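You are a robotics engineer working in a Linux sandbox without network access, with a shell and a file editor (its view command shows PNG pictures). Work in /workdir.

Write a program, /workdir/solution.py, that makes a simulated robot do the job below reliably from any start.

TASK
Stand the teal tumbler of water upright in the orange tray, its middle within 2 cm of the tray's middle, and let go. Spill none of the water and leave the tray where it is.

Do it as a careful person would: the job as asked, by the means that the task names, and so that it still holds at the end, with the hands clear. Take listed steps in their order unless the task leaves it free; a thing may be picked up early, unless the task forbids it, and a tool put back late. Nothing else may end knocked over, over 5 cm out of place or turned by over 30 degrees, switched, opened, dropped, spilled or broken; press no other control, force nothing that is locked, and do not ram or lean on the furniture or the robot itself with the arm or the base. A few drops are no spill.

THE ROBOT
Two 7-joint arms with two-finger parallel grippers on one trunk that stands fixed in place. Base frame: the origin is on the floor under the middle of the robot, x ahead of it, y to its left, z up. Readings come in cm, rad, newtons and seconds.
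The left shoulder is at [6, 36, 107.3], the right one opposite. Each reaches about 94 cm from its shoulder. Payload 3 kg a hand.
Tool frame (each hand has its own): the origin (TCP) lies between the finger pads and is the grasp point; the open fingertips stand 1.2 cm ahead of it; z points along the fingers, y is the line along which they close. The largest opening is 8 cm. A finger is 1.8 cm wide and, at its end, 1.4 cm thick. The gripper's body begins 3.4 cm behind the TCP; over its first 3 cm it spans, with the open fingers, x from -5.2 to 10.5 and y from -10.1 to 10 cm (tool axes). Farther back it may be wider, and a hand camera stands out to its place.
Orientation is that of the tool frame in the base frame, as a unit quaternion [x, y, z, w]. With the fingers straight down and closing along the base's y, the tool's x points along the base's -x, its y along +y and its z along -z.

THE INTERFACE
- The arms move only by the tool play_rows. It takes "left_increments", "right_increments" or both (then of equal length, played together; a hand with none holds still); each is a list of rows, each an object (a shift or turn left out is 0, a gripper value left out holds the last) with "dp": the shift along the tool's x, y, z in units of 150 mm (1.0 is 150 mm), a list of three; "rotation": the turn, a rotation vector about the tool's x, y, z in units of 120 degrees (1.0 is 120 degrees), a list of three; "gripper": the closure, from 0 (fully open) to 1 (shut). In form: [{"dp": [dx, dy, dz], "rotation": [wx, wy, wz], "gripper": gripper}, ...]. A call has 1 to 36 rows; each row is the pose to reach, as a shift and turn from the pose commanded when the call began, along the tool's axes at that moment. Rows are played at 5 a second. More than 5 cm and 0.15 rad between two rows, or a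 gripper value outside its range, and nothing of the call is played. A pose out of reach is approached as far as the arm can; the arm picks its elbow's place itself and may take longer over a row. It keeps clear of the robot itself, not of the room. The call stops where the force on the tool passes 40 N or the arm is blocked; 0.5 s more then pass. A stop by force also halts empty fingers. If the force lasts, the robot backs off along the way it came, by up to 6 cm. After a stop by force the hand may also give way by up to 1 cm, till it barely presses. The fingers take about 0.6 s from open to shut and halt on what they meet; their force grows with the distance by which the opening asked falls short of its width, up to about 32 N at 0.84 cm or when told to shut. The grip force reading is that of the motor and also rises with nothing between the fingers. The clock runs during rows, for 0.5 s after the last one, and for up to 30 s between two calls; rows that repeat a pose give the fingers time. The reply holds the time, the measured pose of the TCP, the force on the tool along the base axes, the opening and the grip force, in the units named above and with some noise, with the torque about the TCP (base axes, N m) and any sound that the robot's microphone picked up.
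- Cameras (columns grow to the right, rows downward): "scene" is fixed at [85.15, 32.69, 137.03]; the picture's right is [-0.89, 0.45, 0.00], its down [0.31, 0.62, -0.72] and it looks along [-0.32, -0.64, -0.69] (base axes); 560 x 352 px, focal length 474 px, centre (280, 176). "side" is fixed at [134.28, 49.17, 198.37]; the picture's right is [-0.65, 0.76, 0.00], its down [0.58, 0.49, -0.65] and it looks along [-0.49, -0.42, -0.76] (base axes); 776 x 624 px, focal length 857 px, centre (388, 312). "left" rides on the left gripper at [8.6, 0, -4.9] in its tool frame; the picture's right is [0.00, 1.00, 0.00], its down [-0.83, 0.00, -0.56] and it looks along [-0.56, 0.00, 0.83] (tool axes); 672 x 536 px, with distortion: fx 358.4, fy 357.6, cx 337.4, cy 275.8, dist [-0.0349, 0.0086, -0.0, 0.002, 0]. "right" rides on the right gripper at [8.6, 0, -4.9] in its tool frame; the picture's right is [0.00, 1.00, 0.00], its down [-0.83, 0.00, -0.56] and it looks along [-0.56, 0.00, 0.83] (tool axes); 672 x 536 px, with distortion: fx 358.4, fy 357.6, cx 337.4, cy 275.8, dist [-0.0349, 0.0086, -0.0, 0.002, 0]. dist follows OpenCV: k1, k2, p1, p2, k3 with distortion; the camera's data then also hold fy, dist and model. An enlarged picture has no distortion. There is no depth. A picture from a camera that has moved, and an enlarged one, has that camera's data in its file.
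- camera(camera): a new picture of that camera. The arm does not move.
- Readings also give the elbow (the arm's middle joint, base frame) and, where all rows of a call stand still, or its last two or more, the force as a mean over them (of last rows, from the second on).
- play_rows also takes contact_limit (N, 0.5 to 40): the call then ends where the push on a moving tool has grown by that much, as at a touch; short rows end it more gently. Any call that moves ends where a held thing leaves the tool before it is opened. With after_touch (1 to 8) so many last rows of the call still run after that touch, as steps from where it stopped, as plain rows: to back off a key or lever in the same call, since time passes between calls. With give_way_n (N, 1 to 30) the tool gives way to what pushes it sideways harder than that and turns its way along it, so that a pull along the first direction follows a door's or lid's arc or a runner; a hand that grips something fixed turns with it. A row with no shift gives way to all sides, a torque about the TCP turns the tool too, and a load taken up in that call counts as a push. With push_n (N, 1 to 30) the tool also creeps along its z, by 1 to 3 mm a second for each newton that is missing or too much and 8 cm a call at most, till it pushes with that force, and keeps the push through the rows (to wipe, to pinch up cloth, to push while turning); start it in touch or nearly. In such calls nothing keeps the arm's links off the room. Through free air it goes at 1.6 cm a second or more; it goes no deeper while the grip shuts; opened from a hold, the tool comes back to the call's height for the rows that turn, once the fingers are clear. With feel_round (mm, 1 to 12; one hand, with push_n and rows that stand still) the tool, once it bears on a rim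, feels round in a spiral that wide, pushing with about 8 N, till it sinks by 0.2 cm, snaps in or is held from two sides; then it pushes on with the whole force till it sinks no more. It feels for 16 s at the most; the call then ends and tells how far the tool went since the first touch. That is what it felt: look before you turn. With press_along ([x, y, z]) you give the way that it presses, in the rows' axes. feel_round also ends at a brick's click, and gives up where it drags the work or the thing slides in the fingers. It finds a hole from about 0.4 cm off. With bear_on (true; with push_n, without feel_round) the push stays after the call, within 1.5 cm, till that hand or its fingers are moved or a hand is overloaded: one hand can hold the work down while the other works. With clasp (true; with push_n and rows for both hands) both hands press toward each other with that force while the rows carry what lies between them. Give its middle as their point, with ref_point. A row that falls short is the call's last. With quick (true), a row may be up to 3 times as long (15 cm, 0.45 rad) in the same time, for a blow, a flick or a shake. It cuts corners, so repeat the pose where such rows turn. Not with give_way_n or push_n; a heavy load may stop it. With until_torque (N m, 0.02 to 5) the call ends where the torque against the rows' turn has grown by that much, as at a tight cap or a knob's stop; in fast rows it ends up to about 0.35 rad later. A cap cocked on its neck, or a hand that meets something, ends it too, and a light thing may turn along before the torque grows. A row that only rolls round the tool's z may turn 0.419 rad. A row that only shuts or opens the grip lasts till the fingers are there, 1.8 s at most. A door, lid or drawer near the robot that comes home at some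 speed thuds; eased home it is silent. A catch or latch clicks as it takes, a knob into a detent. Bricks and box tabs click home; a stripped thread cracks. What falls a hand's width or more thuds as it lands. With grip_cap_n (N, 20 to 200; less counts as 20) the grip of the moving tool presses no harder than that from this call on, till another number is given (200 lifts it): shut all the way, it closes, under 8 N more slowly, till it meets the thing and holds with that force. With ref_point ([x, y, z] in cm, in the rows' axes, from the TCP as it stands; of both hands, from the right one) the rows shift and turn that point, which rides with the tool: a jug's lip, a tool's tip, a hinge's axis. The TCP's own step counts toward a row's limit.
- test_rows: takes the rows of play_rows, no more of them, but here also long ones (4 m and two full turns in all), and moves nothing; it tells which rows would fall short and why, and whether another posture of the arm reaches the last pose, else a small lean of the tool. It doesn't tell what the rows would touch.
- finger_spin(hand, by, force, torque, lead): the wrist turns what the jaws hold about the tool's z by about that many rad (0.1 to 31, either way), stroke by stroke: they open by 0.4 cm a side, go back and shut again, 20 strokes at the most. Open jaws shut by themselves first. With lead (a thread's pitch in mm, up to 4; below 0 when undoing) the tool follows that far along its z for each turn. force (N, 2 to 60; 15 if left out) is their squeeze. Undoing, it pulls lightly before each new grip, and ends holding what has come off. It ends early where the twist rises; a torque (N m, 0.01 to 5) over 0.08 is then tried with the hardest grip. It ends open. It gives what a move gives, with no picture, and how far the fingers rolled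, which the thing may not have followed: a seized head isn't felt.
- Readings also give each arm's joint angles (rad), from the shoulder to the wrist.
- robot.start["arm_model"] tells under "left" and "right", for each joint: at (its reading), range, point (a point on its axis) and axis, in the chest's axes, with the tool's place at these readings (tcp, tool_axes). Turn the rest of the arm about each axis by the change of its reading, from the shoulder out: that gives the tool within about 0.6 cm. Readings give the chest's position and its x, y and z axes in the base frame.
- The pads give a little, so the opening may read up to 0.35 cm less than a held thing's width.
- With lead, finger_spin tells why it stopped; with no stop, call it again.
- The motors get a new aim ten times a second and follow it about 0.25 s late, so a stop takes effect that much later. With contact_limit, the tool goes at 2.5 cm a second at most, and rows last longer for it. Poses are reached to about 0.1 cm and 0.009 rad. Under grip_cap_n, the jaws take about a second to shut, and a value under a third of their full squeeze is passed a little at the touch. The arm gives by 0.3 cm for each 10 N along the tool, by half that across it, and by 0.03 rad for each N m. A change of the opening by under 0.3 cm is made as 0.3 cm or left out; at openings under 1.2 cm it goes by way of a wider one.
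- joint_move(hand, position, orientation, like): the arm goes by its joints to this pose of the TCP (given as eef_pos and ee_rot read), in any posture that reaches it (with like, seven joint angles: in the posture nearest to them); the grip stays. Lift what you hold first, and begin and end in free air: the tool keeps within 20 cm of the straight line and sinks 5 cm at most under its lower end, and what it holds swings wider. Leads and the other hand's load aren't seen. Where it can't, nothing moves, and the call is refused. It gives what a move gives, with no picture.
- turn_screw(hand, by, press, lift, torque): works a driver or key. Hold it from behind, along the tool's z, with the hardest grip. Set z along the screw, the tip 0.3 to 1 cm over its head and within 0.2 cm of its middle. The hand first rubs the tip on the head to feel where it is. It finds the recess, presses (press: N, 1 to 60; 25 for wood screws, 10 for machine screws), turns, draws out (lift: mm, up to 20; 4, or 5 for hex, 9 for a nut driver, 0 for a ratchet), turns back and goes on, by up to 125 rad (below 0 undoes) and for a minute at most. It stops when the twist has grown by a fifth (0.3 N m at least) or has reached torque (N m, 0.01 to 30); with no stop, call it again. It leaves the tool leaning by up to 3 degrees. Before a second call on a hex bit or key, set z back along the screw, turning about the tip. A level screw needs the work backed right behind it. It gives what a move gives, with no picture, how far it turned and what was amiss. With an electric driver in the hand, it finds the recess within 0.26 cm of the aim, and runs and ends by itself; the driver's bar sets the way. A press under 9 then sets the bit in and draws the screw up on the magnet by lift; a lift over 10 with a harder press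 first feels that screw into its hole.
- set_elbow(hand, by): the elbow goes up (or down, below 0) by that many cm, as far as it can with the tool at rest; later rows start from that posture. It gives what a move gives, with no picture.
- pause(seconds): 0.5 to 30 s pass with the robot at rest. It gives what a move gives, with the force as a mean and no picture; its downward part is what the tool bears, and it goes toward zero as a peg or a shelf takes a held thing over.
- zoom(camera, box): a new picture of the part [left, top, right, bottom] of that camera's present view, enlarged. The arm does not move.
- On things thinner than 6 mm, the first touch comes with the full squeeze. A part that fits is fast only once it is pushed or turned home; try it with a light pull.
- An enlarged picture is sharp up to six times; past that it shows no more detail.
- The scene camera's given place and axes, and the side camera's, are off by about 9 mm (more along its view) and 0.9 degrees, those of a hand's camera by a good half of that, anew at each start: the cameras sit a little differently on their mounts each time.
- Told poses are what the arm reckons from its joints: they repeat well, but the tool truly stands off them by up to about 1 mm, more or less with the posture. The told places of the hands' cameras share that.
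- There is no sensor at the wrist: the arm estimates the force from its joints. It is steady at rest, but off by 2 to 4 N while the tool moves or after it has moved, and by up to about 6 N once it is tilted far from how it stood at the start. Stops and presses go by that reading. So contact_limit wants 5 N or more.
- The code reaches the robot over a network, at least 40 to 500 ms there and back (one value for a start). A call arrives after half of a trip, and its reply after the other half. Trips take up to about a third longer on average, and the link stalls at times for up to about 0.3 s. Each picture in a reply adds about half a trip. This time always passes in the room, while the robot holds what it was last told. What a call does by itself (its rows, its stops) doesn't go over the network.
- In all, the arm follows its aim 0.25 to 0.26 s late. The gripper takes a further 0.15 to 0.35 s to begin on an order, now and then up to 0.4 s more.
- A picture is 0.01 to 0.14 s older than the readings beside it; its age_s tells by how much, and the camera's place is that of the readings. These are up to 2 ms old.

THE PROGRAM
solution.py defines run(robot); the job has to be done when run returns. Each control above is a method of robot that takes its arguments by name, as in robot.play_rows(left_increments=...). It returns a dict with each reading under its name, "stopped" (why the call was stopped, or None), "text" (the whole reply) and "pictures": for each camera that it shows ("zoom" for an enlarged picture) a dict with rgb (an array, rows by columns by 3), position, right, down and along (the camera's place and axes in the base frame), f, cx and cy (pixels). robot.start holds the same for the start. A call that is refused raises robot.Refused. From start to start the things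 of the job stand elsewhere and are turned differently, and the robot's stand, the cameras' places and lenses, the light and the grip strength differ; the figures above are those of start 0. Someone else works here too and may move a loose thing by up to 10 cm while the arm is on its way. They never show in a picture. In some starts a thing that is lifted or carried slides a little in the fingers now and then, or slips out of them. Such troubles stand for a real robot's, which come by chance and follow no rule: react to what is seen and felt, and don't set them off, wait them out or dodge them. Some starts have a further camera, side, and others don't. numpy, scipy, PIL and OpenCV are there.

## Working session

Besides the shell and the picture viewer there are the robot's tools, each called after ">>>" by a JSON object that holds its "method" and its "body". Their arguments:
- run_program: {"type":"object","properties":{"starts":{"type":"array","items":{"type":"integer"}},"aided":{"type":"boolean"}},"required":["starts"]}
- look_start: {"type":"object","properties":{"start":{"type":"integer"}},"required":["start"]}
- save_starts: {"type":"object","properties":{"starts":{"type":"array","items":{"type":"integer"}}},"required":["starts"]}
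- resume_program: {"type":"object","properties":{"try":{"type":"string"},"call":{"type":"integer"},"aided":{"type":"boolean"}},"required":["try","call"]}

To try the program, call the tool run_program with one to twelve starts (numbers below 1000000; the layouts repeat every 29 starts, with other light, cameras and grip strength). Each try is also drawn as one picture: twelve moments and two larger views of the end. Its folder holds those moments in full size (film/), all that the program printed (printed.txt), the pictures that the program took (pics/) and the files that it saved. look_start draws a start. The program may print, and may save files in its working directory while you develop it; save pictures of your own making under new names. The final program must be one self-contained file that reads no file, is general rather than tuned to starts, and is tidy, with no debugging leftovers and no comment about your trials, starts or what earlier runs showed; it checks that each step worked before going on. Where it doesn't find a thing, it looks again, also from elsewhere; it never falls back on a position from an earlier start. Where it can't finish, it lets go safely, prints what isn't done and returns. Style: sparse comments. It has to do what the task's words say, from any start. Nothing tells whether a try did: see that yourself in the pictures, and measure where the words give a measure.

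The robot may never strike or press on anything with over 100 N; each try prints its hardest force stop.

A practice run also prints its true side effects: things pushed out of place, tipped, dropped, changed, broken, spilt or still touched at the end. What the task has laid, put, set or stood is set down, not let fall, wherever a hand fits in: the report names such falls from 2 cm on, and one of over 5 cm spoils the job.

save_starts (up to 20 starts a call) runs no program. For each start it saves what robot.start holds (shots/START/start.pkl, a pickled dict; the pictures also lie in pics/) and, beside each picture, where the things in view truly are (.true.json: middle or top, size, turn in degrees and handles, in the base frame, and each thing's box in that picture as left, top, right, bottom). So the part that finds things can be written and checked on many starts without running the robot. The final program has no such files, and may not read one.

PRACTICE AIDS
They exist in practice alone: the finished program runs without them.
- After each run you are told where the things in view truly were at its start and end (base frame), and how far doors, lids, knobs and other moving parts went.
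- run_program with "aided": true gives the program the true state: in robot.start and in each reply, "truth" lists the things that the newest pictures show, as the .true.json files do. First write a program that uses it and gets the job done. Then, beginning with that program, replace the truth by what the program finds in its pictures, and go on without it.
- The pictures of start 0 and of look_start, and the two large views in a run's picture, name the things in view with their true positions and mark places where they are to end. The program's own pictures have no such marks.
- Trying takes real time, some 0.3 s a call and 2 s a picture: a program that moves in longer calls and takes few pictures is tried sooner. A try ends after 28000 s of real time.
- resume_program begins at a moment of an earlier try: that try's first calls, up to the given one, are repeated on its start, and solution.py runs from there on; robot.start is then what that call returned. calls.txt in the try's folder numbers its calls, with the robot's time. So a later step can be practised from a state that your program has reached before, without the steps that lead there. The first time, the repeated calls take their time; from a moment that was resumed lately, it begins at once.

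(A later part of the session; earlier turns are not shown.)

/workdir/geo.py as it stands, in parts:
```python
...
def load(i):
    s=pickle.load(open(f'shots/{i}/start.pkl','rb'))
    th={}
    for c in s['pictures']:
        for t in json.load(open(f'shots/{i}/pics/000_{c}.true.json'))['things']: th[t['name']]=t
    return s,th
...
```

```bash
cd /workdir; cat -n dev/main.py
```

```text
     1	"""Stand the teal tumbler upright in the middle of the orange tray. Lengths in cm, angles in degrees."""
     2	import cv2
     3	import numpy as np
     4	from scipy.optimize import least_squares
     5	from scipy.spatial.transform import Rotation
     6	
     7	UP = np.array([0.0, 0.0, 1.0])
     8	CUP_HEIGHT, CUP_RIM, CUP_FOOT = 10.0, 3.68, 3.12
     9	TRAY_LENGTH, TRAY_WIDTH, TRAY_HEIGHT, TRAY_FLOOR = 27.6, 21.2, 5.8, 0.4
    10	SKIRTING = 1.0
    11	
    12	CAMERA_PLACE = np.array([8.6, 0.0, -4.9])
    13	CAMERA_AXES = np.array([[0, 1, 0], [-0.8271, 0, -0.5621], [-0.5621, 0, 0.8271]])
    14	MOUNT_SPREAD = np.array([0.3, 0.3, 0.6, 0.4, 0.4, 0.4])
    15	
    16	PITCH = 25  # keeps the palm off the wall, and off the rim at GRIP_HEIGHT
    17	GRIP_HEIGHT = CUP_HEIGHT - 2.1
    18	GRIP_FORCE = 20
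    19	LOOSE_SLIDE, FULL_SLIDE = 1.5, 3.4  # when the hold is too shallow, and when the rim reaches the fingertips
    20	CARRY_HEIGHT = 4.0  # a fall from here spills nothing and ends clear of the fingers
    21	CROSSING_HEIGHT = TRAY_HEIGHT + 2.0
    22	BESIDE_TRAY = TRAY_LENGTH / 2 + CUP_RIM + 3.5
    23	REACH = 70.8
    24	TOLERANCE = 1.3
    25	ATTEMPTS = 10
    26	
    27	
    28	class Trouble(Exception):
    29	    """A step did not work."""
    30	
    31	
    32	def turn(axes, angles):
    33	    return Rotation.from_euler(axes, angles, degrees=True).as_matrix()
    34	
    35	
    36	def ahead(heading):
    37	    return turn("z", heading)[:, 0]
    38	
    39	
    40	def tool_axes(heading, pitch=PITCH, roll=0):
    41	    """Fingers down, leaning toward heading by pitch."""
    42	    return turn("ZY", [heading, -pitch]) @ np.diag([-1.0, 1, -1]) @ turn("z", roll)
    43	
    44	
    45	def flat_distance(a, b):
    46	    return np.hypot(a[0] - b[0], a[1] - b[1])
    47	
    48	
    49	def ease(share):
    50	    return (1 - np.cos(np.pi * np.clip(share, 0, 1))) / 2
    51	
    52	
    53	def ring(radius, z):
    54	    angle = np.linspace(0, 2 * np.pi, 72, endpoint=False)
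    55	    return np.c_[radius * np.cos(angle), radius * np.sin(angle), np.full(72, z)]
    56	
    57	
    58	def rounded_box(length, width, radius, z):
    59	    arc = ring(radius, z)[1::2]
    60	    corners = arc + np.sign(arc) * [length / 2 - radius, width / 2 - radius, 0]
    61	    return np.vstack([corners] + [np.linspace(corners[i - 1], corners[i], 12) for i in (0, 9, 18, 27)])
    62	
    63	
    64	CUP = np.vstack([ring(CUP_FOOT - 0.2, 0), ring(CUP_FOOT, 0.2),
    65	                 ring(CUP_RIM, CUP_HEIGHT - 0.1), ring(CUP_RIM - 0.1, CUP_HEIGHT)])
    66	TRAY = np.vstack([rounded_box(21.8, 15.8, 1.5, 0),
    67	                  rounded_box(TRAY_LENGTH, TRAY_WIDTH, 2.2, TRAY_HEIGHT - 0.8),
    68	                  rounded_box(TRAY_LENGTH, TRAY_WIDTH, 2.2, TRAY_HEIGHT - 0.4),
    69	                  rounded_box(TRAY_LENGTH - 1.5, TRAY_WIDTH - 1.5, 1.5, TRAY_HEIGHT)])
    70	
    71	
    72	def cup_at(place):
    73	    """place: the middle of the foot."""
    74	    return CUP + place
    75	
    76	
    77	def tray_at(pose):
    78	    """pose: the middle of the foot, then the heading of the long side."""
    79	    return TRAY @ turn("z", pose[3]).T + pose[:3]
    80	
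    81	
    82	def normals(polygon):
    83	    side = np.roll(polygon, -1, axis=0) - polygon
    84	    return np.c_[side[:, 1], -side[:, 0]] / (np.linalg.norm(side, axis=1, keepdims=True) + 1e-9)
    85	
    86	
    87	def outside(polygon, pixels):
    88	    """Signed distance of pixels from a convex polygon."""
    89	    if len(polygon) < 3:
    90	        return np.full(len(pixels), 1e3)
    91	    normal = normals(polygon)
    92	    return (pixels @ normal.T - (normal * polygon).sum(axis=1)).max(axis=1)
    93	
    94	
    95	def find_patches(mask, least):
    96	    """Borders of the big patches in a mask, the biggest first."""
    97	    mask = cv2.morphologyEx(mask.astype(np.uint8), cv2.MORPH_OPEN, np.ones((3, 3), np.uint8))
    98	    found = cv2.findContours(mask, cv2.RETR_EXTERNAL, cv2.CHAIN_APPROX_NONE)[0]
    99	    found = sorted(found, key=cv2.contourArea, reverse=True)
   100	    if not found or cv2.contourArea(found[0]) < least:
   101	        return []
   102	    return [patch[:, 0] for patch in found if cv2.contourArea(patch) > 0.1 * cv2.contourArea(found[0])]
   103	
   104	
   105	class View:
   106	    """An undistorted picture with its camera and its teal and orange patches."""
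   107	
   108	    def __init__(self, picture, tool=None, mount=None):
   109	        if tool is None:
   110	            self.origin = np.array(picture["position"], float)
   111	            axes = [picture["right"], picture["down"], picture["along"]]
   112	        else:
   113	            self.origin = tool[0] + tool[1] @ CAMERA_PLACE
   114	            axes = CAMERA_AXES @ tool[1].T
   115	        self.axes = Rotation.from_matrix(axes).as_matrix()
   116	        self.mount = np.zeros(6) if mount is None else mount
   117	        self.focal = np.array([picture["f"], picture.get("fy", picture["f"])])
   118	        self.centre = np.array([picture["cx"], picture["cy"]])
   119	        rgb = np.asarray(picture["rgb"], np.float32)
   120	        self.size = np.array(rgb.shape[1::-1])
   121	        if picture.get("dist") is not None:
   122	            lens = np.diag([*self.focal, 1.0])
   123	            lens[:2, 2] = self.centre
   124	            maps = cv2.initUndistortRectifyMap(lens, np.array(picture["dist"], float), None, lens,
   125	                                               rgb.shape[1::-1], cv2.CV_32FC1)
   126	            rgb = cv2.remap(rgb, *maps, cv2.INTER_LINEAR, borderMode=cv2.BORDER_REPLICATE)
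   127	        self.rgb = rgb = cv2.GaussianBlur(rgb, (0, 0), 0.9)
   128	        log = np.log(rgb + 6)
   129	        tint = log[..., 1:2] - log[..., [0, 2]]
   130	        grey = (rgb.min(axis=2) > 35) & (np.abs(tint).max(axis=2) < 0.22)
   131	        if grey.sum() > 2000:
   132	            tint -= np.median(tint[grey], axis=0)
   133	        teal = (tint[..., 0] > 0.2) & (np.abs(tint[..., 1]) < 0.14) & (rgb[..., 1] > 20)
   134	        self.orange = orange = (tint[..., 0] < -0.75) & (rgb[..., 0] > 35)
   135	        self.patches = {"teal": find_patches(teal, 150), "orange": find_patches(orange, 1000)}
   136	        self.light = np.where(teal | orange, np.nan, log.mean(axis=2)).astype(np.float32)
   137	
   138	    def within(self, pixels, margin):
   139	        return np.all((pixels >= margin) & (pixels <= self.size - 1 - margin), axis=-1)
   140	
   141	    def project(self, points):
   142	        """Pixels of the points, and whether they lie before the camera."""
   143	        local = ((points - self.origin) @ self.axes.T - self.mount[:3]) @ turn("xyz", self.mount[3:]).T
   144	        return self.centre + self.focal * local[..., :2] / np.maximum(local[..., 2:], 0.5), local[..., 2] > 0.5
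   145	
   146	    def outline(self, points):
   147	        pixels, before = self.project(points)
   148	        pixels = pixels[before]
   149	        if len(pixels) < 3:
   150	            return pixels
   151	        return pixels[cv2.convexHull(pixels.astype(np.float32), returnPoints=False)[:, 0]]
   152	
   153	    def guess(self, colour, area, height=None):
   154	        """Rough place of a patch: at a known height, or else as far off as its size tells."""
   155	        moments = cv2.moments(cv2.convexHull(self.patches[colour][0]))
   156	        middle = np.array([moments["m10"], moments["m01"]]) / moments["m00"]
   157	        ray = np.r_[(middle - self.centre) / self.focal, 1] @ self.axes
   158	        if height is not None and ray[2] < -0.2:
   159	            return self.origin + ray * (height - self.origin[2]) / ray[2]
   160	        return self.origin + ray * self.focal[0] * np.sqrt(area / moments["m00"])
   161	
   162	    def border(self, colour):
   163	        """Pixels on the convex stretches of the patches' borders."""
   164	        kept = np.vstack([patch[outside(cv2.convexHull(patch)[:, 0].astype(float), patch) > -2.5]
   165	                          for patch in self.patches[colour]]).astype(float)
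   166	        kept = kept[self.within(kept, 4)]
   167	        return kept[::len(kept) // 120 + 1]
   168	
   169	    def edges(self, points, reach):
   170	        """Sub-pixel edges near the outline where the tray does not hide it, and the number of places tried."""
   171	        polygon = self.outline(points)
   172	        if len(polygon) < 3:
   173	            return np.zeros((0, 2)), 0
   174	        length = np.r_[0, np.cumsum(np.linalg.norm(np.roll(polygon, -1, axis=0) - polygon, axis=1))]
   175	        at = np.linspace(0, length[-1], 160, endpoint=False)
   176	        side = np.searchsorted(length, at, "right") - 1
   177	        normal = normals(polygon)[side]
   178	        pixels = polygon[side] + (at - length[side])[:, None] * np.c_[-normal[:, 1], normal[:, 0]]
   179	        inner = (pixels - (reach + 4) * normal).clip(0, self.size - 1).astype(int)
   180	        shown = self.within(pixels, reach + 2) & ~self.orange[inner[:, 1], inner[:, 0]]
   181	        pixels, normal = pixels[shown], normal[shown]
   182	        if not len(pixels):
   183	            return pixels, 0
   184	        offset = np.arange(-reach - 1, reach + 1.01, 0.5)
   185	        lines = (pixels[:, None] + offset[:, None] * normal[:, None]).astype(np.float32)
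   186	        profile = np.sqrt(cv2.remap(self.rgb, lines, None, cv2.INTER_CUBIC).clip(0) + 4)
   187	        change = profile[:, 2:] - profile[:, :-2]
   188	        change = np.sqrt(change.mean(axis=2) ** 2 + 9 * change.var(axis=2))
   189	        before, here, after, offset = change[:, :-2], change[:, 1:-1], change[:, 2:], offset[2:-2]
   190	        score = (here >= before) * (here > after) * here * np.exp(-(offset / reach) ** 2)
   191	        exact = offset + 0.25 * (before - after) / np.minimum(before - 2 * here + after, -1e-6)
   192	        shift = exact[np.arange(len(pixels)), score.argmax(axis=1)]
   193	        return (pixels + shift[:, None] * normal)[score.max(axis=1) > 0.08], len(pixels)
   194	
   195	    def patch_match(self, points, colour, outward, inward=np.inf):
   196	        """Share of the patches' border that lies at most so many pixels off the outline."""
   197	        if not self.patches[colour]:
   198	            return 0.0
   199	        gap = outside(self.outline(points), self.border(colour))
   200	        return ((gap < outward) & (gap > -inward)).sum() / max(len(gap), 20)
   201	
   202	    def cup_match(self, points):
   203	        """From 0 to 1: how well the outline follows edges and holds the teal patch."""
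   204	        found, tried = self.edges(points, 5)
   205	        on_edges = np.exp(-(outside(self.outline(points), found) / 2.5) ** 2).sum() / max(tried, 30)
   206	        # Shaded inside the tray, the tumbler may show no teal at all.
   207	        return on_edges * (self.patch_match(points, "teal", 10) if self.patches["teal"] else 0.8)
   208	
   209	
   210	def soften(gap, scale):
   211	    return np.sign(gap) * np.sqrt(np.log1p((gap / scale) ** 2))
   212	
   213	
   214	def solve(shape, marks, loss, start, prior, spread):
   215	    """Parameters that put the shape's outline on the marked pixels of each view, and the cost."""
   216	    def residuals(steps):
   217	        points = shape(prior + steps * spread)
   218	        return np.concatenate([loss(outside(view.outline(points), pixels)) for view, pixels in marks] + [steps])
   219	
   220	    result = least_squares(residuals, (start - prior) / spread, x_scale="jac", max_nfev=30, ftol=1e-4)
   221	    return prior + result.x * spread, result.cost
   222	
   223	
   224	def fit_patches(views, colour, shape, starts, spread, scales):
   225	    """The best fit of a shape to the patches of a colour."""
   226	    marks, fits = [(view, view.border(colour)) for view in views], []
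   227	    for start in starts:
   228	        pose = start
   229	        for scale in scales:
   230	            # A border inside the outline may be that of something in front, so it counts for less.
   231	            def loss(gap):
   232	                return np.where(gap > 0, soften(gap, scale), 0.6 * soften(gap, 0.6 * scale))
   233	            pose, cost = solve(shape, marks, loss, pose, start, np.array(spread))
   234	        fits.append((cost + 0.05 * flat_distance(pose, starts[0]), pose))
   235	    return min(fits, key=lambda fit: fit[0])[1]
   236	
   237	
   238	def fit_edges(views, shape, starts, spread, reaches=(12, 6, 3), least=0.55):
   239	    """The best fit of the tumbler to the edges of all views, or None."""
   240	    best, found = least, None
   241	    for start in starts:
   242	        pose = start
   243	        for reach in reaches:
   244	            marks = [(view, view.edges(shape(pose), reach)[0]) for view in views]
   245	            pose = solve(shape, marks, lambda gap: 0.5 * soften(gap, reach / 6), pose, start, np.array(spread))[0]
   246	        match = min(view.cup_match(shape(pose)) for view in views)
   247	        if match > best:
   248	            best, found = match, pose
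   249	        if match > 0.88:
   250	            break
   251	    return found
   252	
   253	
   254	def find_tray(views, last=None):
   255	    """The tray's pose, or None. A last pose gives its level and its rough heading."""
   256	    views = [view for view in views if view.patches["orange"]]
   257	    if not views:
   258	        return None
   259	    if last is None:
   260	        starts = [np.r_[view.guess("orange", 450) - 3 * UP, heading] for view in views for heading in (0, 45, 90, 135)]
   261	        spread, scales = [20, 20, 20, 60], (40, 15)
   262	    else:
   263	        starts = [last] + [np.r_[view.guess("orange", 450, last[2] + 3)[:2], last[2:]] for view in views]
   264	        spread, scales = [10, 10, 0.03, 5], (40, 12, 4)
   265	    pose = fit_patches(views, "orange", tray_at, starts, spread, scales)
   266	    slack = scales[-1] + 2
   267	    return pose if max(view.patch_match(tray_at(pose), "orange", slack, slack) for view in views) > 0.6 else None
   268	
   269	
   270	def find_cup(views, level, doubt):
   271	    """The tumbler's rough place on a level known to within doubt, or None."""
   272	    views = [view for view in views if view.patches["teal"]]
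   273	    if not views:
   274	        return None
   275	    starts = [np.r_[view.guess("teal", 70, level + CUP_HEIGHT / 2)[:2], level] for view in views]
   276	    place = fit_patches(views, "teal", cup_at, starts, [20, 20, doubt], (30, 10))
   277	    return place if max(view.patch_match(cup_at(place), "teal", 12) for view in views) > 0.7 else None
   278	
   279	
   280	def measure_cup(view, last):
   281	    """The exact place of the tumbler, upright on the level of its last place, or None."""
   282	    starts = [last]
   283	    rough = find_cup([view], last[2], 0.02)
   284	    if rough is not None:
   285	        # Orange reflections shrink the patch, which makes the tumbler seem farther off.
< truncated lines 286-401 >
...)]
   402	        self.cup = self.tray = self.wall = None
   403	        self.seat = self.slide = 0.0
   404	
   405	    def room(self, place):
   406	        """Distance from the wall."""
   407	        return self.wall[1] - place[:3] @ ahead(self.wall[0])
   408	
   409	    def goal(self):
   410	        return self.tray[:3] + TRAY_FLOOR * UP
   411	
   412	    def in_tray(self, place):
   413	        return np.all(np.abs((place - self.tray[:3]) @ turn("z", self.tray[3])) < [TRAY_LENGTH / 2, TRAY_WIDTH / 2, 5])
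   414	
   415	    def other(self, arm):
   416	        return self.arms[arm is self.arms[0]]
   417	
   418	    def stance(self, arm, place):
   419	        """Cost and heading of the arm's best hold on a tumbler standing at place."""
   420	        options = [(np.inf, self.wall[0])]
   421	        for swing in range(-60, 61, 5):
   422	            forward, sideways = np.abs(ahead(swing)[:2])
   423	            bulge = max(2.85 * forward + 1.8 * sideways, 10 * sideways)
   424	            stretch = arm.stretch(place + GRIP_HEIGHT * UP, tool_axes(self.wall[0] + swing))
   425	            if stretch < REACH and (swing == 0 or bulge + 0.8 < self.room(place)):
   426	                options.append((abs(swing) / 8 + max(0, stretch - REACH + 3), self.wall[0] + swing))
   427	        return min(options)
   428	
   429	    def ledge_spots(self):
   430	        """Free places on the ledge, from beside the tray to the tumbler."""
   431	        inward = ahead(self.wall[0])
   432	        along = np.cross(UP, inward)
   433	        gap = (self.cup - self.tray[:3]) @ along
   434	        return [self.tray[:3] + inward * (self.room(self.tray) - 8) + along * np.sign(gap) * distance
   435	                for distance in np.arange(BESIDE_TRAY, max(abs(gap), BESIDE_TRAY + 1), 2)]
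   436	
   437	    def plan(self, holder=None):
   438	        """The arm that carries the tumbler and where to: the tray, or a spot on the ledge for the other arm."""
   439	        goal = self.goal()
   440	        options = []
   441	        for arm in [holder] if holder else self.arms:
   442	            fetch = 0 if holder else self.stance(arm, self.cup)[0]
   443	            options.append((fetch + self.stance(arm, goal)[0], arm, goal))
   444	            deliver = self.stance(self.other(arm), goal)[0]
   445	            for spot in self.ledge_spots():
   446	                handover = self.stance(arm, spot)[0] + self.stance(self.other(arm), spot)[0]
   447	                options.append((100 + fetch + handover + deliver, arm, spot))
   448	        cost, arm, target = min(options, key=lambda option: option[0])
   449	        return (arm, target) if np.isfinite(cost) else (None, None)
   450	
   451	    def travel(self, arm, place, axes):
   452	        """Moves high up and away from the wall where the way is long."""
   453	        here, now = arm.pose()
   454	        if flat_distance(here, place) > 15:
   455	            top = max(here[2], place[2])
   456	            back = max(0, 18 - self.room(here)) * ahead(self.wall[0]) if self.wall else 0
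   457	            clear = np.r_[here[:2], top] - back
   458	            if np.linalg.norm(clear - here) > 1:
   459	                arm.move(clear, now)
   460	            if top > place[2] + 2:
   461	                arm.move(np.r_[place[:2], top], axes)
   462	        arm.move(place, axes)
   463	
   464	    def park(self, arm, swing=0, pitch=0):
   465	        place, axes = np.array([42.0, 36 * arm.side, 103]), tool_axes(swing * arm.side, pitch)
   466	        here, now = arm.pose()
   467	        if np.linalg.norm(here - place) > 1 or not np.allclose(now, axes, atol=0.05):
   468	            self.travel(arm, place, axes)
   469	
   470	    def fixed_views(self):
   471	        names = [name for name in self.robot.start["pictures"] if name not in ("left", "right")]
   472	        return [View(self.robot.camera(camera=name)["pictures"][name]) for name in names]
   473	
   474	    def survey(self, views=None):
   475	        """Finds the tray, the tumbler and the wall roughly, looking from elsewhere until all are seen."""
   476	        for lookout in (None, (0, 0), (-35, 20), (35, 20)):
   477	            if lookout:
   478	                for arm in self.arms:
   479	                    self.park(arm, *lookout)
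   480	            if lookout or not views:
   481	                views = self.fixed_views() + [arm.look() for arm in self.arms]
   482	            tray = find_tray(views)
   483	            cup = None if tray is None else find_cup(views, tray[2], 0.3)
   484	            if cup is None:
   485	                continue
   486	            bearing = np.degrees(np.arctan2(cup[1] + tray[1], cup[0] + tray[0]))
   487	            wall = self.wall or find_wall(views, cup, tray, np.arange(bearing - 70, bearing + 70, 2))
   488	            if wall:
   489	                self.cup, self.tray, self.wall = cup, tray, wall
   490	                return
   491	        raise Trouble("the tumbler and the tray were not both found on the ledge")
   492	
   493	    def look_from(self, arm, place, front, above, pitch, roll=0):
   494	        """A picture with the hand so far in front of a tumbler at place, and above its rim."""
   495	        front += max(0, CUP_RIM - self.room(place))
   496	        place = place - front * ahead(self.wall[0]) + (CUP_HEIGHT + above) * UP
   497	        self.travel(arm, place, tool_axes(self.wall[0], pitch, roll))
   498	        return arm.look()
   499	
   500	    def inspect(self, arm):
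   501	        """Measures the tray, the tumbler from several sides, and how the hand's camera sits on its mount."""
   502	        def shape(x):
   503	            arm.mount[:] = x[3:]
   504	            return cup_at(x[:3])
   505	
   506	        reaches_tray = np.isfinite(self.stance(arm, self.goal())[0])
   507	        tray_views = [self.look_from(arm, self.goal(), 14, 12, 0)] if reaches_tray else []
   508	        views = [self.look_from(arm, self.cup, 14, 12, 0)]
   509	        rough = find_cup(views, self.cup[2], 0.3)
   510	        if rough is None:
   511	            raise Trouble("the tumbler is not where it was seen")
   512	        if self.in_tray(rough):
   513	            exact = measure_cup(views[0], rough)
   514	            rough = rough if exact is None else exact
   515	        self.cup = rough
   516	        views += [self.look_from(arm, self.cup, *pose) for pose in ((10, 7, 20, 30), (10, 7, 20, -30), (9, 4, 42))]
   517	        mount = arm.mount.copy()
   518	        starts = [np.r_[place, mount] for place in (rough, find_cup(views, rough[2], 3)) if place is not None]
   519	        found = fit_edges(views, shape, starts, np.r_[5, 5, 5, MOUNT_SPREAD], (16, 10, 5, 3))
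   520	        arm.mount[:] = mount if found is None else found[3:]
   521	        if found is None:
   522	            raise Trouble("the tumbler was not seen standing still and upright")
   523	        self.cup = found[:3]
   524	        self.tray[2] = self.cup[2] - TRAY_FLOOR * self.in_tray(self.cup)
   525	        if reaches_tray and not self.update_tray(tray_views):
   526	            raise Trouble("the tray is not where it was seen")
   527	        headings = self.wall[0] + np.arange(-4, 4.1, 0.5)
   528	        self.wall = find_wall(views, np.r_[self.cup[:2], self.tray[2]], self.tray, headings) or self.wall
   529	
   530	    def update_tray(self, views, slack=0):
   531	        """Whether the tray is seen. Its known pose is kept where the views agree with it to within slack."""
   532	        tray = find_tray(views, self.tray)
   533	        if tray is not None and flat_distance(tray, self.tray) >= slack:
   534	            self.tray = tray
   535	        return tray is not None
   536	
   537	    def grasp(self, arm):
   538	        """Slides the open fingers round the tumbler from the front, looking at every stage, and shuts them."""
   539	        heading = self.stance(arm, self.cup)[1]
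   540	        axes = tool_axes(heading)
   541	        for front, above, speed in ((6, 4.5, 12), (6, 0, 8), (2.5, 0, 4), (0, 0, 2.5)):
   542	            arm.move(self.cup + (GRIP_HEIGHT + above) * UP - front * ahead(heading), axes, speed)
   543	            view = arm.look()
   544	            seen = measure_cup(view, self.cup)
   545	            if seen is None or flat_distance(seen, self.cup) > (1.0 if front > 5 else 0.5):
   546	                raise Trouble("the tumbler has moved")
   547	            sideways = np.cross(UP, ahead(heading))
   548	            self.cup = self.cup + sideways * ((seen - self.cup) @ sideways)
   549	        arm.grip(1.0)
   550	        self.slide, depth = 0.0, arm.see_hold(arm.look())
   551	        if depth is None:
   552	            raise Trouble("the fingers did not shut on the tumbler")
   553	        self.seat = depth
   554	
   555	    def bring(self, arm, place, hop=0):
   556	        """Carries the tumbler to over place; there looks at the hold and at the tray."""
   557	        axes = tool_axes(self.stance(arm, place)[1])
   558	        arm.move(place + (CARRY_HEIGHT + GRIP_HEIGHT + self.slide) * UP, axes, 15, hop=hop)
   559	        self.cup = place
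   560	        view = arm.look()
   561	        if not arm.holds():
   562	            raise Trouble("the tumbler slipped out of the fingers")
   563	        depth = arm.see_hold(view)
   564	        self.slide = FULL_SLIDE if depth is None else depth - self.seat
   565	        if not self.update_tray([view], 1.2):
   566	            self.update_tray(self.fixed_views(), 3)
   567	
   568	    def carry(self, arm):
   569	        """Takes the tumbler to over its target, or as far as the hold stays sound."""
   570	        self.update_tray(self.fixed_views(), 3)
   571	        off_wall = max(0, CUP_RIM + 1.5 - self.room(self.cup)) * ahead(self.wall[0])
   572	        arm.shift(CARRY_HEIGHT * UP - off_wall, 7)
   573	        for _ in range(6):
   574	            target, beside = self.plan(arm)[1], self.ledge_spots()[0]
   575	            if target is None:
   576	                raise Trouble("the tray is out of reach")
   577	            if self.in_tray(self.cup) == self.in_tray(target):
   578	                self.bring(arm, target)
   579	            elif flat_distance(self.cup, beside) > 0.3 and self.in_tray(target):
   580	                self.bring(arm, beside)
   581	            elif self.in_tray(target):
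   582	                self.bring(arm, target, CROSSING_HEIGHT - CARRY_HEIGHT + self.slide)
   583	            else:
   584	                raise Trouble("the middle of the tray is out of reach")
   585	            if self.slide > LOOSE_SLIDE or not self.in_tray(target) or flat_distance(self.cup, self.tray) < 0.3:
   586	                return
   587	        raise Trouble("the tray does not stay in one place")
   588	
   589	    def set_down(self, arm):
   590	        standing = self.cup + GRIP_HEIGHT * UP
   591	        stopped = arm.glide(standing + (self.slide + 1.2) * UP, arm.pose()[1], 6, contact_limit=12)
   592	        if stopped and arm.pose()[0][2] > standing[2] + FULL_SLIDE + 1:
   593	            raise Trouble(f"the tumbler did not get down ({stopped})")
   594	        arm.touch_down(self.cup[2])
   595	        if not arm.holds():
   596	            raise Trouble("the tumbler slipped out of the fingers")
   597	        arm.release()
   598	
   599	    def check(self, arm):
   600	        """Whether the tumbler is seen upright in the middle of the tray."""
   601	        view = self.look_from(arm, self.cup, 14, 12, 0)
   602	        seen = measure_cup(view, self.cup)
   603	        if seen is None or not self.update_tray([view]):
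   604	            return False
   605	        self.cup = seen
   606	        return flat_distance(self.cup, self.tray) < TOLERANCE
   607	
   608	    def put_back(self, arm):
   609	        here, axes = arm.pose()
   610	        if flat_distance(here, self.cup) > 2.5:
   611	            top = self.tray[2] + CROSSING_HEIGHT + GRIP_HEIGHT + self.slide
   612	            arm.move(np.r_[here[:2], top], axes, 6)
   613	            arm.move(np.r_[self.cup[:2], top], tool_axes(self.stance(arm, self.cup)[1]), 12)
   614	        if arm.pose()[0][2] > self.cup[2] + GRIP_HEIGHT + 0.5:
   615	            self.set_down(arm)
   616	        else:
   617	            arm.release()
   618	
   619	    def recover(self, arm):
   620	        """Sets a held tumbler down, if possible at its last halt; leaves the hand open and clear."""
   621	        arm.settle()
   622	        try:
   623	            if arm.holds():
   624	                self.put_back(arm)
   625	        except (Trouble, self.robot.Refused):
   626	            if arm.holds():
   627	                arm.touch_down(self.cup[2])
   628	            if arm.holds():
   629	                arm.grip(0.0)
   630	        # Fingers that shut on nothing may be inside the rim, so they rise before they open.
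   631	        here, axes = arm.pose()
   632	        clear = self.cup[2] + CUP_HEIGHT + 5
   633	        if here[2] < clear:
   634	            arm.glide(np.r_[here[:2], clear] - 1.5 * ahead(self.wall[0]), axes, 6)
   635	        if arm.read("gripper_width") < 7.7:
   636	            arm.grip(0.0)
   637	
   638	    def attempt(self, arm):
   639	        """Moves the tumbler once if need be; whether it then stands in the middle of the tray."""
   640	        self.park(self.other(arm))
   641	        self.inspect(arm)
   642	        if flat_distance(self.cup, self.tray) > TOLERANCE:
   643	            carrier = self.plan()[0]
   644	            if carrier is None:
   645	                raise Trouble("the tumbler or the tray is out of reach")
   646	            if carrier is not arm:
   647	                return False
   648	            self.grasp(arm)
   649	            self.carry(arm)
   650	            self.set_down(arm)
   651	        return self.in_tray(self.cup) and self.check(arm)
   652	
   653	    def work(self):
   654	        self.survey([View(picture) for picture in self.robot.start["pictures"].values()])
   655	        for _ in range(ATTEMPTS):
   656	            arm = self.plan()[0] or min(self.arms, key=lambda arm: np.linalg.norm(self.cup - arm.shoulder))
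   657	            try:
   658	                if self.attempt(arm):
   659	                    return
   660	            except (Trouble, self.robot.Refused) as trouble:
   661	                print("Setback:", trouble)
   662	                self.recover(arm)
   663	                self.survey()
   664	        raise Trouble("no attempt is left")
   665	
   666	
   667	def run(robot):
   668	    try:
   669	        Job(robot).work()
   670	    except (Trouble, robot.Refused) as trouble:
   671	        print("Not done: the tumbler is not known to stand in the middle of the tray;", trouble)
   672	    else:
   673	        print("Done: the tumbler stands in the middle of the tray.")
```

```bash
cd /workdir; sed -n 285,402p dev/main.py; sed -n 30,46p runs/015_start102/calls.txt | cut -c1-400
```

```text
        # Orange reflections shrink the patch, which makes the tumbler seem farther off.
        nearer = (view.origin - rough) * [1, 1, 0] / flat_distance(view.origin, rough)
        starts += [rough + k * nearer for k in range(8)]
    return fit_edges([view], cup_at, starts, [5, 5, 0.07])


def find_wall(views, cup, tray, headings):
    """Heading into the wall and its distance from the origin, from where the dark ledge ends; or None."""
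    along, across = np.meshgrid(np.arange(-30, 30, 0.5), np.arange(0, 18, 0.15))
    best, wall = 16.0, None
    for heading in headings:
        inward = ahead(heading)
        near = cup + inward * ((tray[:3] - cup) @ inward + 4)
        grid = near + along[..., None] * np.cross(UP, inward) + across[..., None] * inward
        for view in views:
            pixels, before = view.project(grid)
            light = cv2.remap(view.light, pixels.astype(np.float32), None, cv2.INTER_LINEAR)
            light[~(before & view.within(pixels, 2))] = np.nan
            step = np.nan_to_num((light[4:] - light[:-4]).clip(0, 1.5)).sum(axis=1)
            if step.max() > best:
                best, wall = step.max(), (heading, near @ inward + across[step.argmax() + 2, 0] + SKIRTING)
    return wall


class Arm:
    def __init__(self, robot, name, side):
        self.robot, self.name, self.side = robot, name, side
        self.shoulder = np.array([6.0, 36 * side, 107.3])
        self.readings = robot.start
        self.mount = np.zeros(6)

    def read(self, what):
        return self.readings[f"{self.name}_{what}"]

    def pose(self):
        return np.array(self.read("eef_pos"), float), Rotation.from_quat(self.read("ee_rot")).as_matrix()

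    def holds(self):
        return abs(self.read("gripper_width") - 7.1) < 0.5 and self.read("finger_force") > 8

    def stretch(self, place, axes):
        """Distance from the shoulder to the wrist at this pose of the tool."""
        span = place - 20.7 * axes[:, 2] - self.shoulder
        return np.hypot(span @ axes[:, 2], np.linalg.norm(span @ axes[:, :2]) - 8.8)

    def play(self, rows, **options):
        self.readings = self.robot.play_rows(**{f"{self.name}_increments": rows}, **options)
        return self.readings["stopped"]

    def glide(self, place, axes, speed, hop=0, **options):
        """One eased move, straight or with a hop so high; returns why it was stopped, if it was."""
        here, now = self.pose()
        spin = np.degrees(Rotation.from_matrix(now.T @ axes).as_rotvec())
        seconds = np.pi / 2 * max(np.linalg.norm(place - here) / speed, np.linalg.norm(spin) / 35)
        count = int(np.clip(np.ceil(5 * seconds), 3, 33))
        rows = []
        for row in range(-2 if hop else 1, count + 1):
            progress = ease(row / count)
            rise = hop * (ease((row + 3) / 5) - ease((row / count - 0.65) / 0.35))
            shift = ((place - here) * progress + rise * UP) @ now
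            rows.append({"dp": (shift / 15).tolist(), "rotation": (spin * progress / 120).tolist()})
        return self.play(rows, **options)

    def move(self, place, axes, speed=20, **options):
        stopped = self.glide(place, axes, speed, **options)
        if stopped or np.linalg.norm(self.pose()[0] - place) > 1:
            raise Trouble(f"the {self.name} hand did not get there ({stopped or 'out of reach'})")

    def shift(self, by, speed):
        here, axes = self.pose()
        self.move(here + by, axes, speed)

    def grip(self, closure):
        self.play([{"gripper": closure}] * 7, grip_cap_n=GRIP_FORCE)

    def settle(self):
        self.readings = self.robot.pause(seconds=0.5)

    def look(self):
        self.settle()
        return View(self.robot.camera(camera=self.name)["pictures"][self.name], self.pose(), self.mount)

    def see_hold(self, view):
        """How far under the TCP the held tumbler's foot is; None if it is not held or not clearly seen."""
        def shape(x):
            return cup_at([x[0], x[1], -x[2]]) @ turn("xy", x[3:]).T + self.pose()[0]

        starts = [np.array([0, 0, GRIP_HEIGHT + slide, 0, 0]) for slide in np.arange(0, FULL_SLIDE, 0.3)]
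        hold = fit_edges([view], shape, starts, [0.15, 0.15, 1, 5, 5], least=0.7) if self.holds() else None
        return None if hold is None else hold[2]

    def touch_down(self, floor):
        """Lowers the held tumbler until it stands on the floor at this level."""
        level = floor + GRIP_HEIGHT
        for _ in range(4):
            if not self.holds():
                return
            here, axes = self.pose()
            self.glide(np.r_[here[:2], level - 0.8], axes, 0.6, contact_limit=5)
            height = self.pose()[0][2]
            # The force reading drifts, so a touch higher up counts only if the next push gets no lower.
            if height < level + 0.4 or height > here[2] - 0.35:
                return

    def release(self):
        """Opens the fingers and draws them back and up."""
        self.grip(0.0)
        if self.read("gripper_width") < 7.7:
            raise Trouble("the fingers did not open")
        forward = self.pose()[1][:, 2] * [1, 1, 0] / np.sin(np.radians(PITCH))
        self.shift(6 * UP - 7 * forward, 8)


class Job:
    def __init__(self, robot):
        self.robot = robot
        self.arms = [Arm(robot, "left", 1), Arm(robot, "right", -1)]
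        self.cup = self.tray = self.wall = None
30 43.5 s camera
31 46.3 s play_rows
32 47.4 s pause
33 47.5 s camera
34 47.8 s camera
35 47.9 s camera
36 49.8 s play_rows
37 51.1 s play_rows
38 52.1 s pause
39 52.2 s camera
40 55.9 s play_rows
41 57.0 s pause
42 59.6 s play_rows
43 59.7 s camera
44 59.8 s camera
45 61.1 s pause
46 61.2 s camera
```

View /workdir/runs/015_start102/film.png

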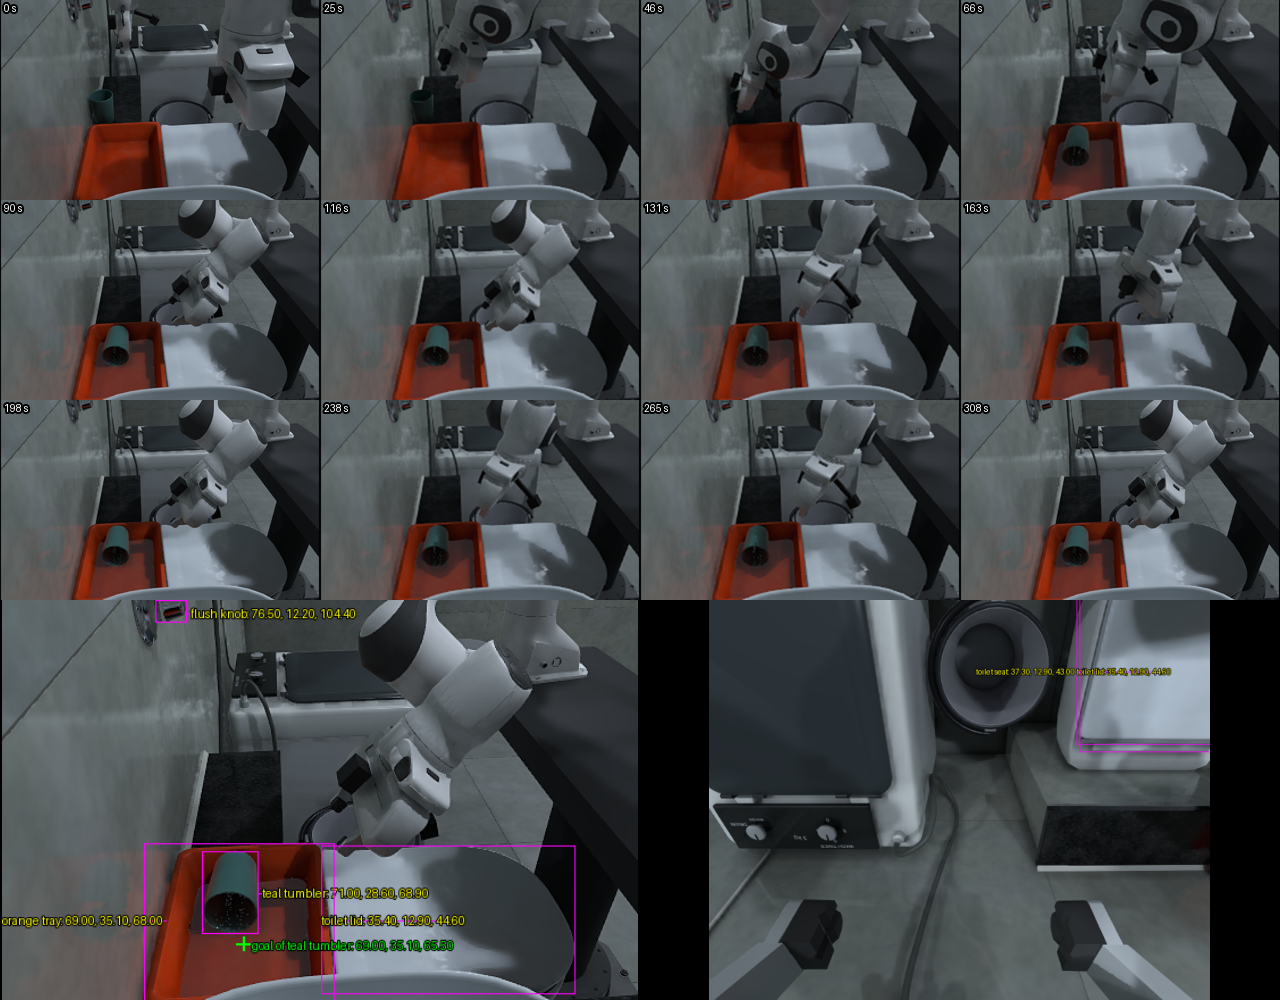

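```bash
cd /workdir; cat dev/hooks.py; cat runs/015_start102/printed.txt | head -30; ls runs/015_start102/pics | head -60; python - <<'E'
import pickle
L=pickle.load(open('runs/015_start102/log.pkl','rb'))
print(type(L),len(L))
for e in L[34:43]:
    print(str(e)[:1500]); print()
E
```

```text
import pickle as _pk, time as _tm
np.set_printoptions(precision=2, suppress=True, linewidth=200)
_LOG, _TXT = [], []
_real_run = run
class _Spy:
    def __init__(s, r): s._r = r; s.start = r.start; s.Refused = r.Refused; s.clock = 0
    def __getattr__(s, n):
        f = getattr(s._r, n)
        def g(**k):
            r = f(**k); _LOG.append((n, k, r)); s.clock = r.get('clock', s.clock)
            if r.get('stopped'): _TXT.append(f'   call {len(_LOG)} stopped: {r["stopped"][:90]}')
            return r
        return g
def _trace(owner, name, show):
    f = getattr(owner, name) if owner else globals()[name]
    def g(*a, **k):
        try: r = f(*a, **k)
        except Trouble as e:
            _TXT.append(f'[{len(_LOG)}] {name} TROUBLE {e}'); raise
        _TXT.append(f'[{len(_LOG)}] {name} {show(r, *a)}'); return r
    setattr(owner, name, g) if owner else globals().__setitem__(name, g)
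_trace(Job, 'survey', lambda r, j, *a: f'cup {j.cup} tray {j.tray} wall {np.array(j.wall)}')
_trace(Job, 'inspect', lambda r, j, a: f'{a.name} cup {j.cup} room {j.room(j.cup):.1f} tray {j.tray} wall {np.array(j.wall)} mount {a.mount}')
_trace(Job, 'plan', lambda r, j, *a: f'{r[0] and r[0].name} {r[1]} ' + (f'{np.array(j.stance(r[0], j.cup))} {np.array(j.stance(r[0], r[1]))}' if r[0] else ''))
_trace(Arm, 'see_hold', lambda r, a, v: f'{r} w {a.read("gripper_width")} F {a.read("finger_force")} at {a.pose()[0]}')
_trace(None, 'find_tray', lambda r, v, l=None: f'{len(v)} {r}' + ('' if l is None or r is None else f' dev {flat_distance(r, l):.2f}'))
_trace(Job, 'bring', lambda r, j, a, *p: f'{j.cup} slide {j.slide:.2f}')
_trace(Job, 'grasp', lambda r, j, a: f'{j.cup}')
_trace(Job, 'set_down', lambda r, j, a: f'{j.cup} slide {j.slide:.2f}')
_trace(Arm, 'touch_down', lambda r, a, l: f'height over level {a.pose()[0][2] - l - GRIP_HEIGHT:.2f}')
_trace(Job, 'recover', lambda r, j, a: f'{a.pose()[0]}')
_fe = fit_edges
def fit_edges(views, shape, starts, spread, *a, **k):
    r = _fe(views, shape, starts, spread, *a, **k)
    if len(spread) == 5: _TXT.append(f'   hold {r}')
    return r
_trace(Job, 'check', lambda r, j, a: f'{r} {j.cup} off {flat_distance(j.cup, j.tray):.2f}')
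_trace(Job, 'carry', lambda r, j, a: f'{r} slide {j.slide:.2f}')
_trace(None, 'measure_cup', lambda r, v, l: f'{None if r is None else (r - l, round(v.cup_match(cup_at(r)), 2))}')
def run(robot):
    s = _Spy(robot)
    try: _real_run(s)
    finally:
        _TXT.append(f'clock {s.clock}')
        open('trace.txt', 'w').write('\n'.join(_TXT) + '\n')
        if KEEP: _pk.dump((robot.start, _LOG), open('log.pkl', 'wb'))
KEEP = True
Setback: the left hand did not get there (stopped in row 11 (left hand): the held thing left the tool; the commanded pose is now the measured one)
Setback: the tumbler was not seen standing still and upright
Setback: the tumbler was not seen standing still and upright
Setback: the tumbler was not seen standing still and upright
Setback: the tumbler was not seen standing still and upright
Setback: the tumbler was not seen standing still and upright
Setback: the tumbler was not seen standing still and upright
Setback: the tumbler was not seen standing still and upright
Setback: the tumbler was not seen standing still and upright
Setback: the tumbler was not seen standing still and upright
Not done: the tumbler is not known to stand in the middle of the tray; no attempt is left
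000_left.json
000_left.png
000_right.json
000_right.png
000_scene.json
000_scene.png
000_side.json
000_side.png
008_left.json
008_left.png
012_left.json
012_left.png
015_left.json
015_left.png
019_left.json
019_left.png
022_left.json
022_left.png
026_left.json
026_left.png
029_left.json
029_left.png
033_left.json
033_left.png
036_left.json
036_left.png
040_left.json
040_left.png
041_scene.json
041_scene.png
042_side.json
042_side.png
046_left.json
046_left.png
051_scene.json
051_scene.png
052_side.json
052_side.png
054_left.json
054_left.png
056_right.json
056_right.png
061_left.json
061_left.png
065_left.json
065_left.png
068_left.json
068_left.png
072_left.json
072_left.png
076_left.json
076_left.png
079_scene.json
079_scene.png
080_side.json
080_side.png
082_left.json
082_left.png
084_right.json
084_right.png
<class 'tuple'> 2
```

```bash
cd /workdir; python - <<'E'
import pickle, numpy as np
s,L=pickle.load(open('runs/015_start102/log.pkl','rb'))
for i in range(33,43):
    n,k,r=L[i]
    print(i+1,n, r.get('clock'), r.get('left_eef_pos'), r.get('left_gripper_width'), r.get('left_finger_force'), r.get('left_wrist_force'))
    if n=='play_rows':
        print('   ', r['text'][:900].replace('\n',' | '))
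n,k,r=L[39]
from scipy.spatial.transform import Rotation
R=Rotation.from_quat(L[37][2]['left_ee_rot']).as_matrix(); p=np.array(L[37][2]['left_eef_pos'])
for j,row in enumerate(k['left_increments']):
    q=p+R@np.array(row['dp'])*15
    print(j+1, q.round(2), 'foot', round(q[2]-7.9-65.1,2))
E
```

```text
34 camera None None None None None
35 camera None None None None None
36 play_rows 49.8 [74.86, 12.43, 77.31] 7.25 18.7 [1.1, 0.7, -1.0]
    clock: 49.8 | left_eef_pos: [74.86, 12.43, 77.31] | left_ee_rot: [0.0, 0.976, -0.001, 0.219] | left_wrist_force: [1.1, 0.7, -1.0] | left_wrist_torque: [-0.16, 0.17, -0.02] | left_gripper_width: 7.25 | left_finger_force: 18.7 | left_joint angles: [0.332, 0.874, -0.04, 1.691, -0.579, 0.183, 0.862] | left_elbow: [34.0, 26.7, 121.29] | right_eef_pos: [42.0, -36.02, 103.0] | right_ee_rot: [0.001, 1.0, 0.0, 0.0] | right_wrist_force: [0.1, 0.4, -0.8] | right_wrist_torque: [-0.04, 0.11, -0.02] | right_gripper_width: 8.0 | right_finger_force: 0.0 | right_joint angles: [0.182, -0.546, -0.182, 2.71, -0.113, 0.974, 0.091] | right_elbow: [-3.1, -39.2, 138.5] | left joints allow a turn about the tool's z of: [4.887, -2.269] | chest position: [0.01, -0.0, 107.3] | chest axes: [[1.0, 0.0, -0.0001], [0.0, 1.0, 0.0], [0.0001, 0.0, 1.0]]
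37 play_rows 51.1 [71.96, 14.36, 77.27] 7.25 18.3 [-3.7, 1.0, -3.2]
    clock: 51.1 | left_eef_pos: [71.96, 14.36, 77.27] | left_ee_rot: [0.0, 0.977, -0.001, 0.215] | left_wrist_force: [-3.7, 1.0, -3.2] | left_wrist_torque: [-0.21, -0.46, 0.19] | left_gripper_width: 7.25 | left_finger_force: 18.3 | left_joint angles: [0.353, 0.806, -0.089, 1.833, -0.609, 0.106, 0.897] | left_elbow: [32.99, 26.9, 123.32] | right_eef_pos: [42.01, -36.02, 103.0] | right_ee_rot: [0.001, 1.0, 0.0, 0.0] | right_wrist_force: [0.6, 0.1, -0.6] | right_wrist_torque: [-0.01, 0.16, 0.01] | right_gripper_width: 8.0 | right_finger_force: 0.1 | right_joint angles: [0.182, -0.546, -0.182, 2.71, -0.112, 0.974, 0.091] | right_elbow: [-3.1, -39.2, 138.5] | left joints allow a turn about the tool's z of: [4.887, -2.443] | chest position: [0.01, -0.0, 107.3] | chest axes: [[1.0, 0.0, -0.0001], [0.0, 1.0, 0.0], [0.0001, 0.0, 1.0]]
38 pause 52.1 [71.97, 14.38, 77.27] 7.25 18.7 [-3.5, 1.1, -2.7]
39 camera None None None None None
40 play_rows 55.9 [69.86, 29.16, 81.37] 3.22 0.1 [-1.8, 1.2, 1.3]
    clock: 55.9 | left_eef_pos: [69.86, 29.16, 81.37] | left_ee_rot: [0.004, 0.976, 0.002, 0.216] | left_wrist_force: [-1.8, 1.2, 1.3] | left_wrist_torque: [-0.21, -0.07, 0.2] | left_gripper_width: 3.22 | left_finger_force: 0.1 | left_joint angles: [0.051, 0.614, -0.023, 2.086, -0.627, 0.007, 0.653] | left_elbow: [30.91, 34.9, 128.39] | right_eef_pos: [41.99, -36.03, 103.0] | right_ee_rot: [0.001, 1.0, 0.0, 0.0] | right_wrist_force: [0.3, -0.1, 0.0] | right_wrist_torque: [0.02, 0.13, -0.04] | right_gripper_width: 8.0 | right_finger_force: 0.0 | right_joint angles: [0.18, -0.546, -0.18, 2.71, -0.113, 0.974, 0.091] | right_elbow: [-3.1, -39.2, 138.5] | left joints allow a turn about the tool's z of: [4.712, -2.793] | chest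 position: [-0.0, 0.01, 107.3] | chest axes: [[1.0, 0.0001, 0.0], [-0.0001, 1.0, 0.0], [0.0, 0.0, 1.0]] | stopped in row 11 (left hand): the held thing left the tool; the commanded pose is now the measured one
41 pause 57.0 [69.86, 29.16, 81.37] 0.0 14.8 [-0.6, 1.4, 0.7]
42 play_rows 59.6 [69.86, 29.16, 81.37] 7.97 0.1 [-0.6, 1.3, 0.7]
    clock: 59.6 | left_eef_pos: [69.86, 29.16, 81.37] | left_ee_rot: [0.004, 0.976, 0.002, 0.216] | left_wrist_force: [-0.6, 1.3, 0.7] | left_mean force: [-0.63, 1.33, 0.72] | left_wrist_torque: [-0.22, 0.05, 0.17] | left_gripper_width: 7.97 | left_finger_force: 0.1 | left_joint angles: [0.051, 0.614, -0.023, 2.086, -0.627, 0.007, 0.653] | left_elbow: [30.91, 34.9, 128.39] | right_eef_pos: [41.99, -36.03, 103.0] | right_ee_rot: [0.001, 1.0, 0.0, 0.0] | right_wrist_force: [0.4, 0.0, -0.1] | right_mean force: [0.41, -0.12, -0.07] | right_wrist_torque: [0.01, 0.14, -0.03] | right_gripper_width: 8.0 | right_finger_force: 0.0 | right_joint angles: [0.182, -0.546, -0.18, 2.71, -0.113, 0.974, 0.091] | right_elbow: [-3.1, -39.2, 138.5] | left joints allow a turn about the tool's z of: [4.712, -2.793] | chest position: [-0.0, -0.0, 107.3] | chest axes: [[1.0, 0.0, 0.0], [0.0, 1.0, 0.0], [0.0, 0.0, 1.0]]
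43 camera None None None None None
1 [71.97 14.38 77.63] foot 4.63
2 [71.97 14.38 78.58] foot 5.58
3 [71.97 14.38 79.76] foot 6.76
4 [71.92 14.74 80.71] foot 7.71
5 [71.77 15.79 81.09] foot 8.09
6 [71.53 17.45 81.12] foot 8.12
7 [71.21 19.62 81.16] foot 8.16
8 [70.85 22.15 81.2 ] foot 8.2
9 [70.45 24.87 81.25] foot 8.25
10 [70.06 27.58 81.3 ] foot 8.3
11 [69.7  30.11 81.32] foot 8.32
12 [69.38 32.28 80.67] foot 7.67
13 [69.14 33.95 79.37] foot 6.37
14 [68.99 35.   78.14] foot 5.14
15 [68.94 35.35 77.64] foot 4.64
```

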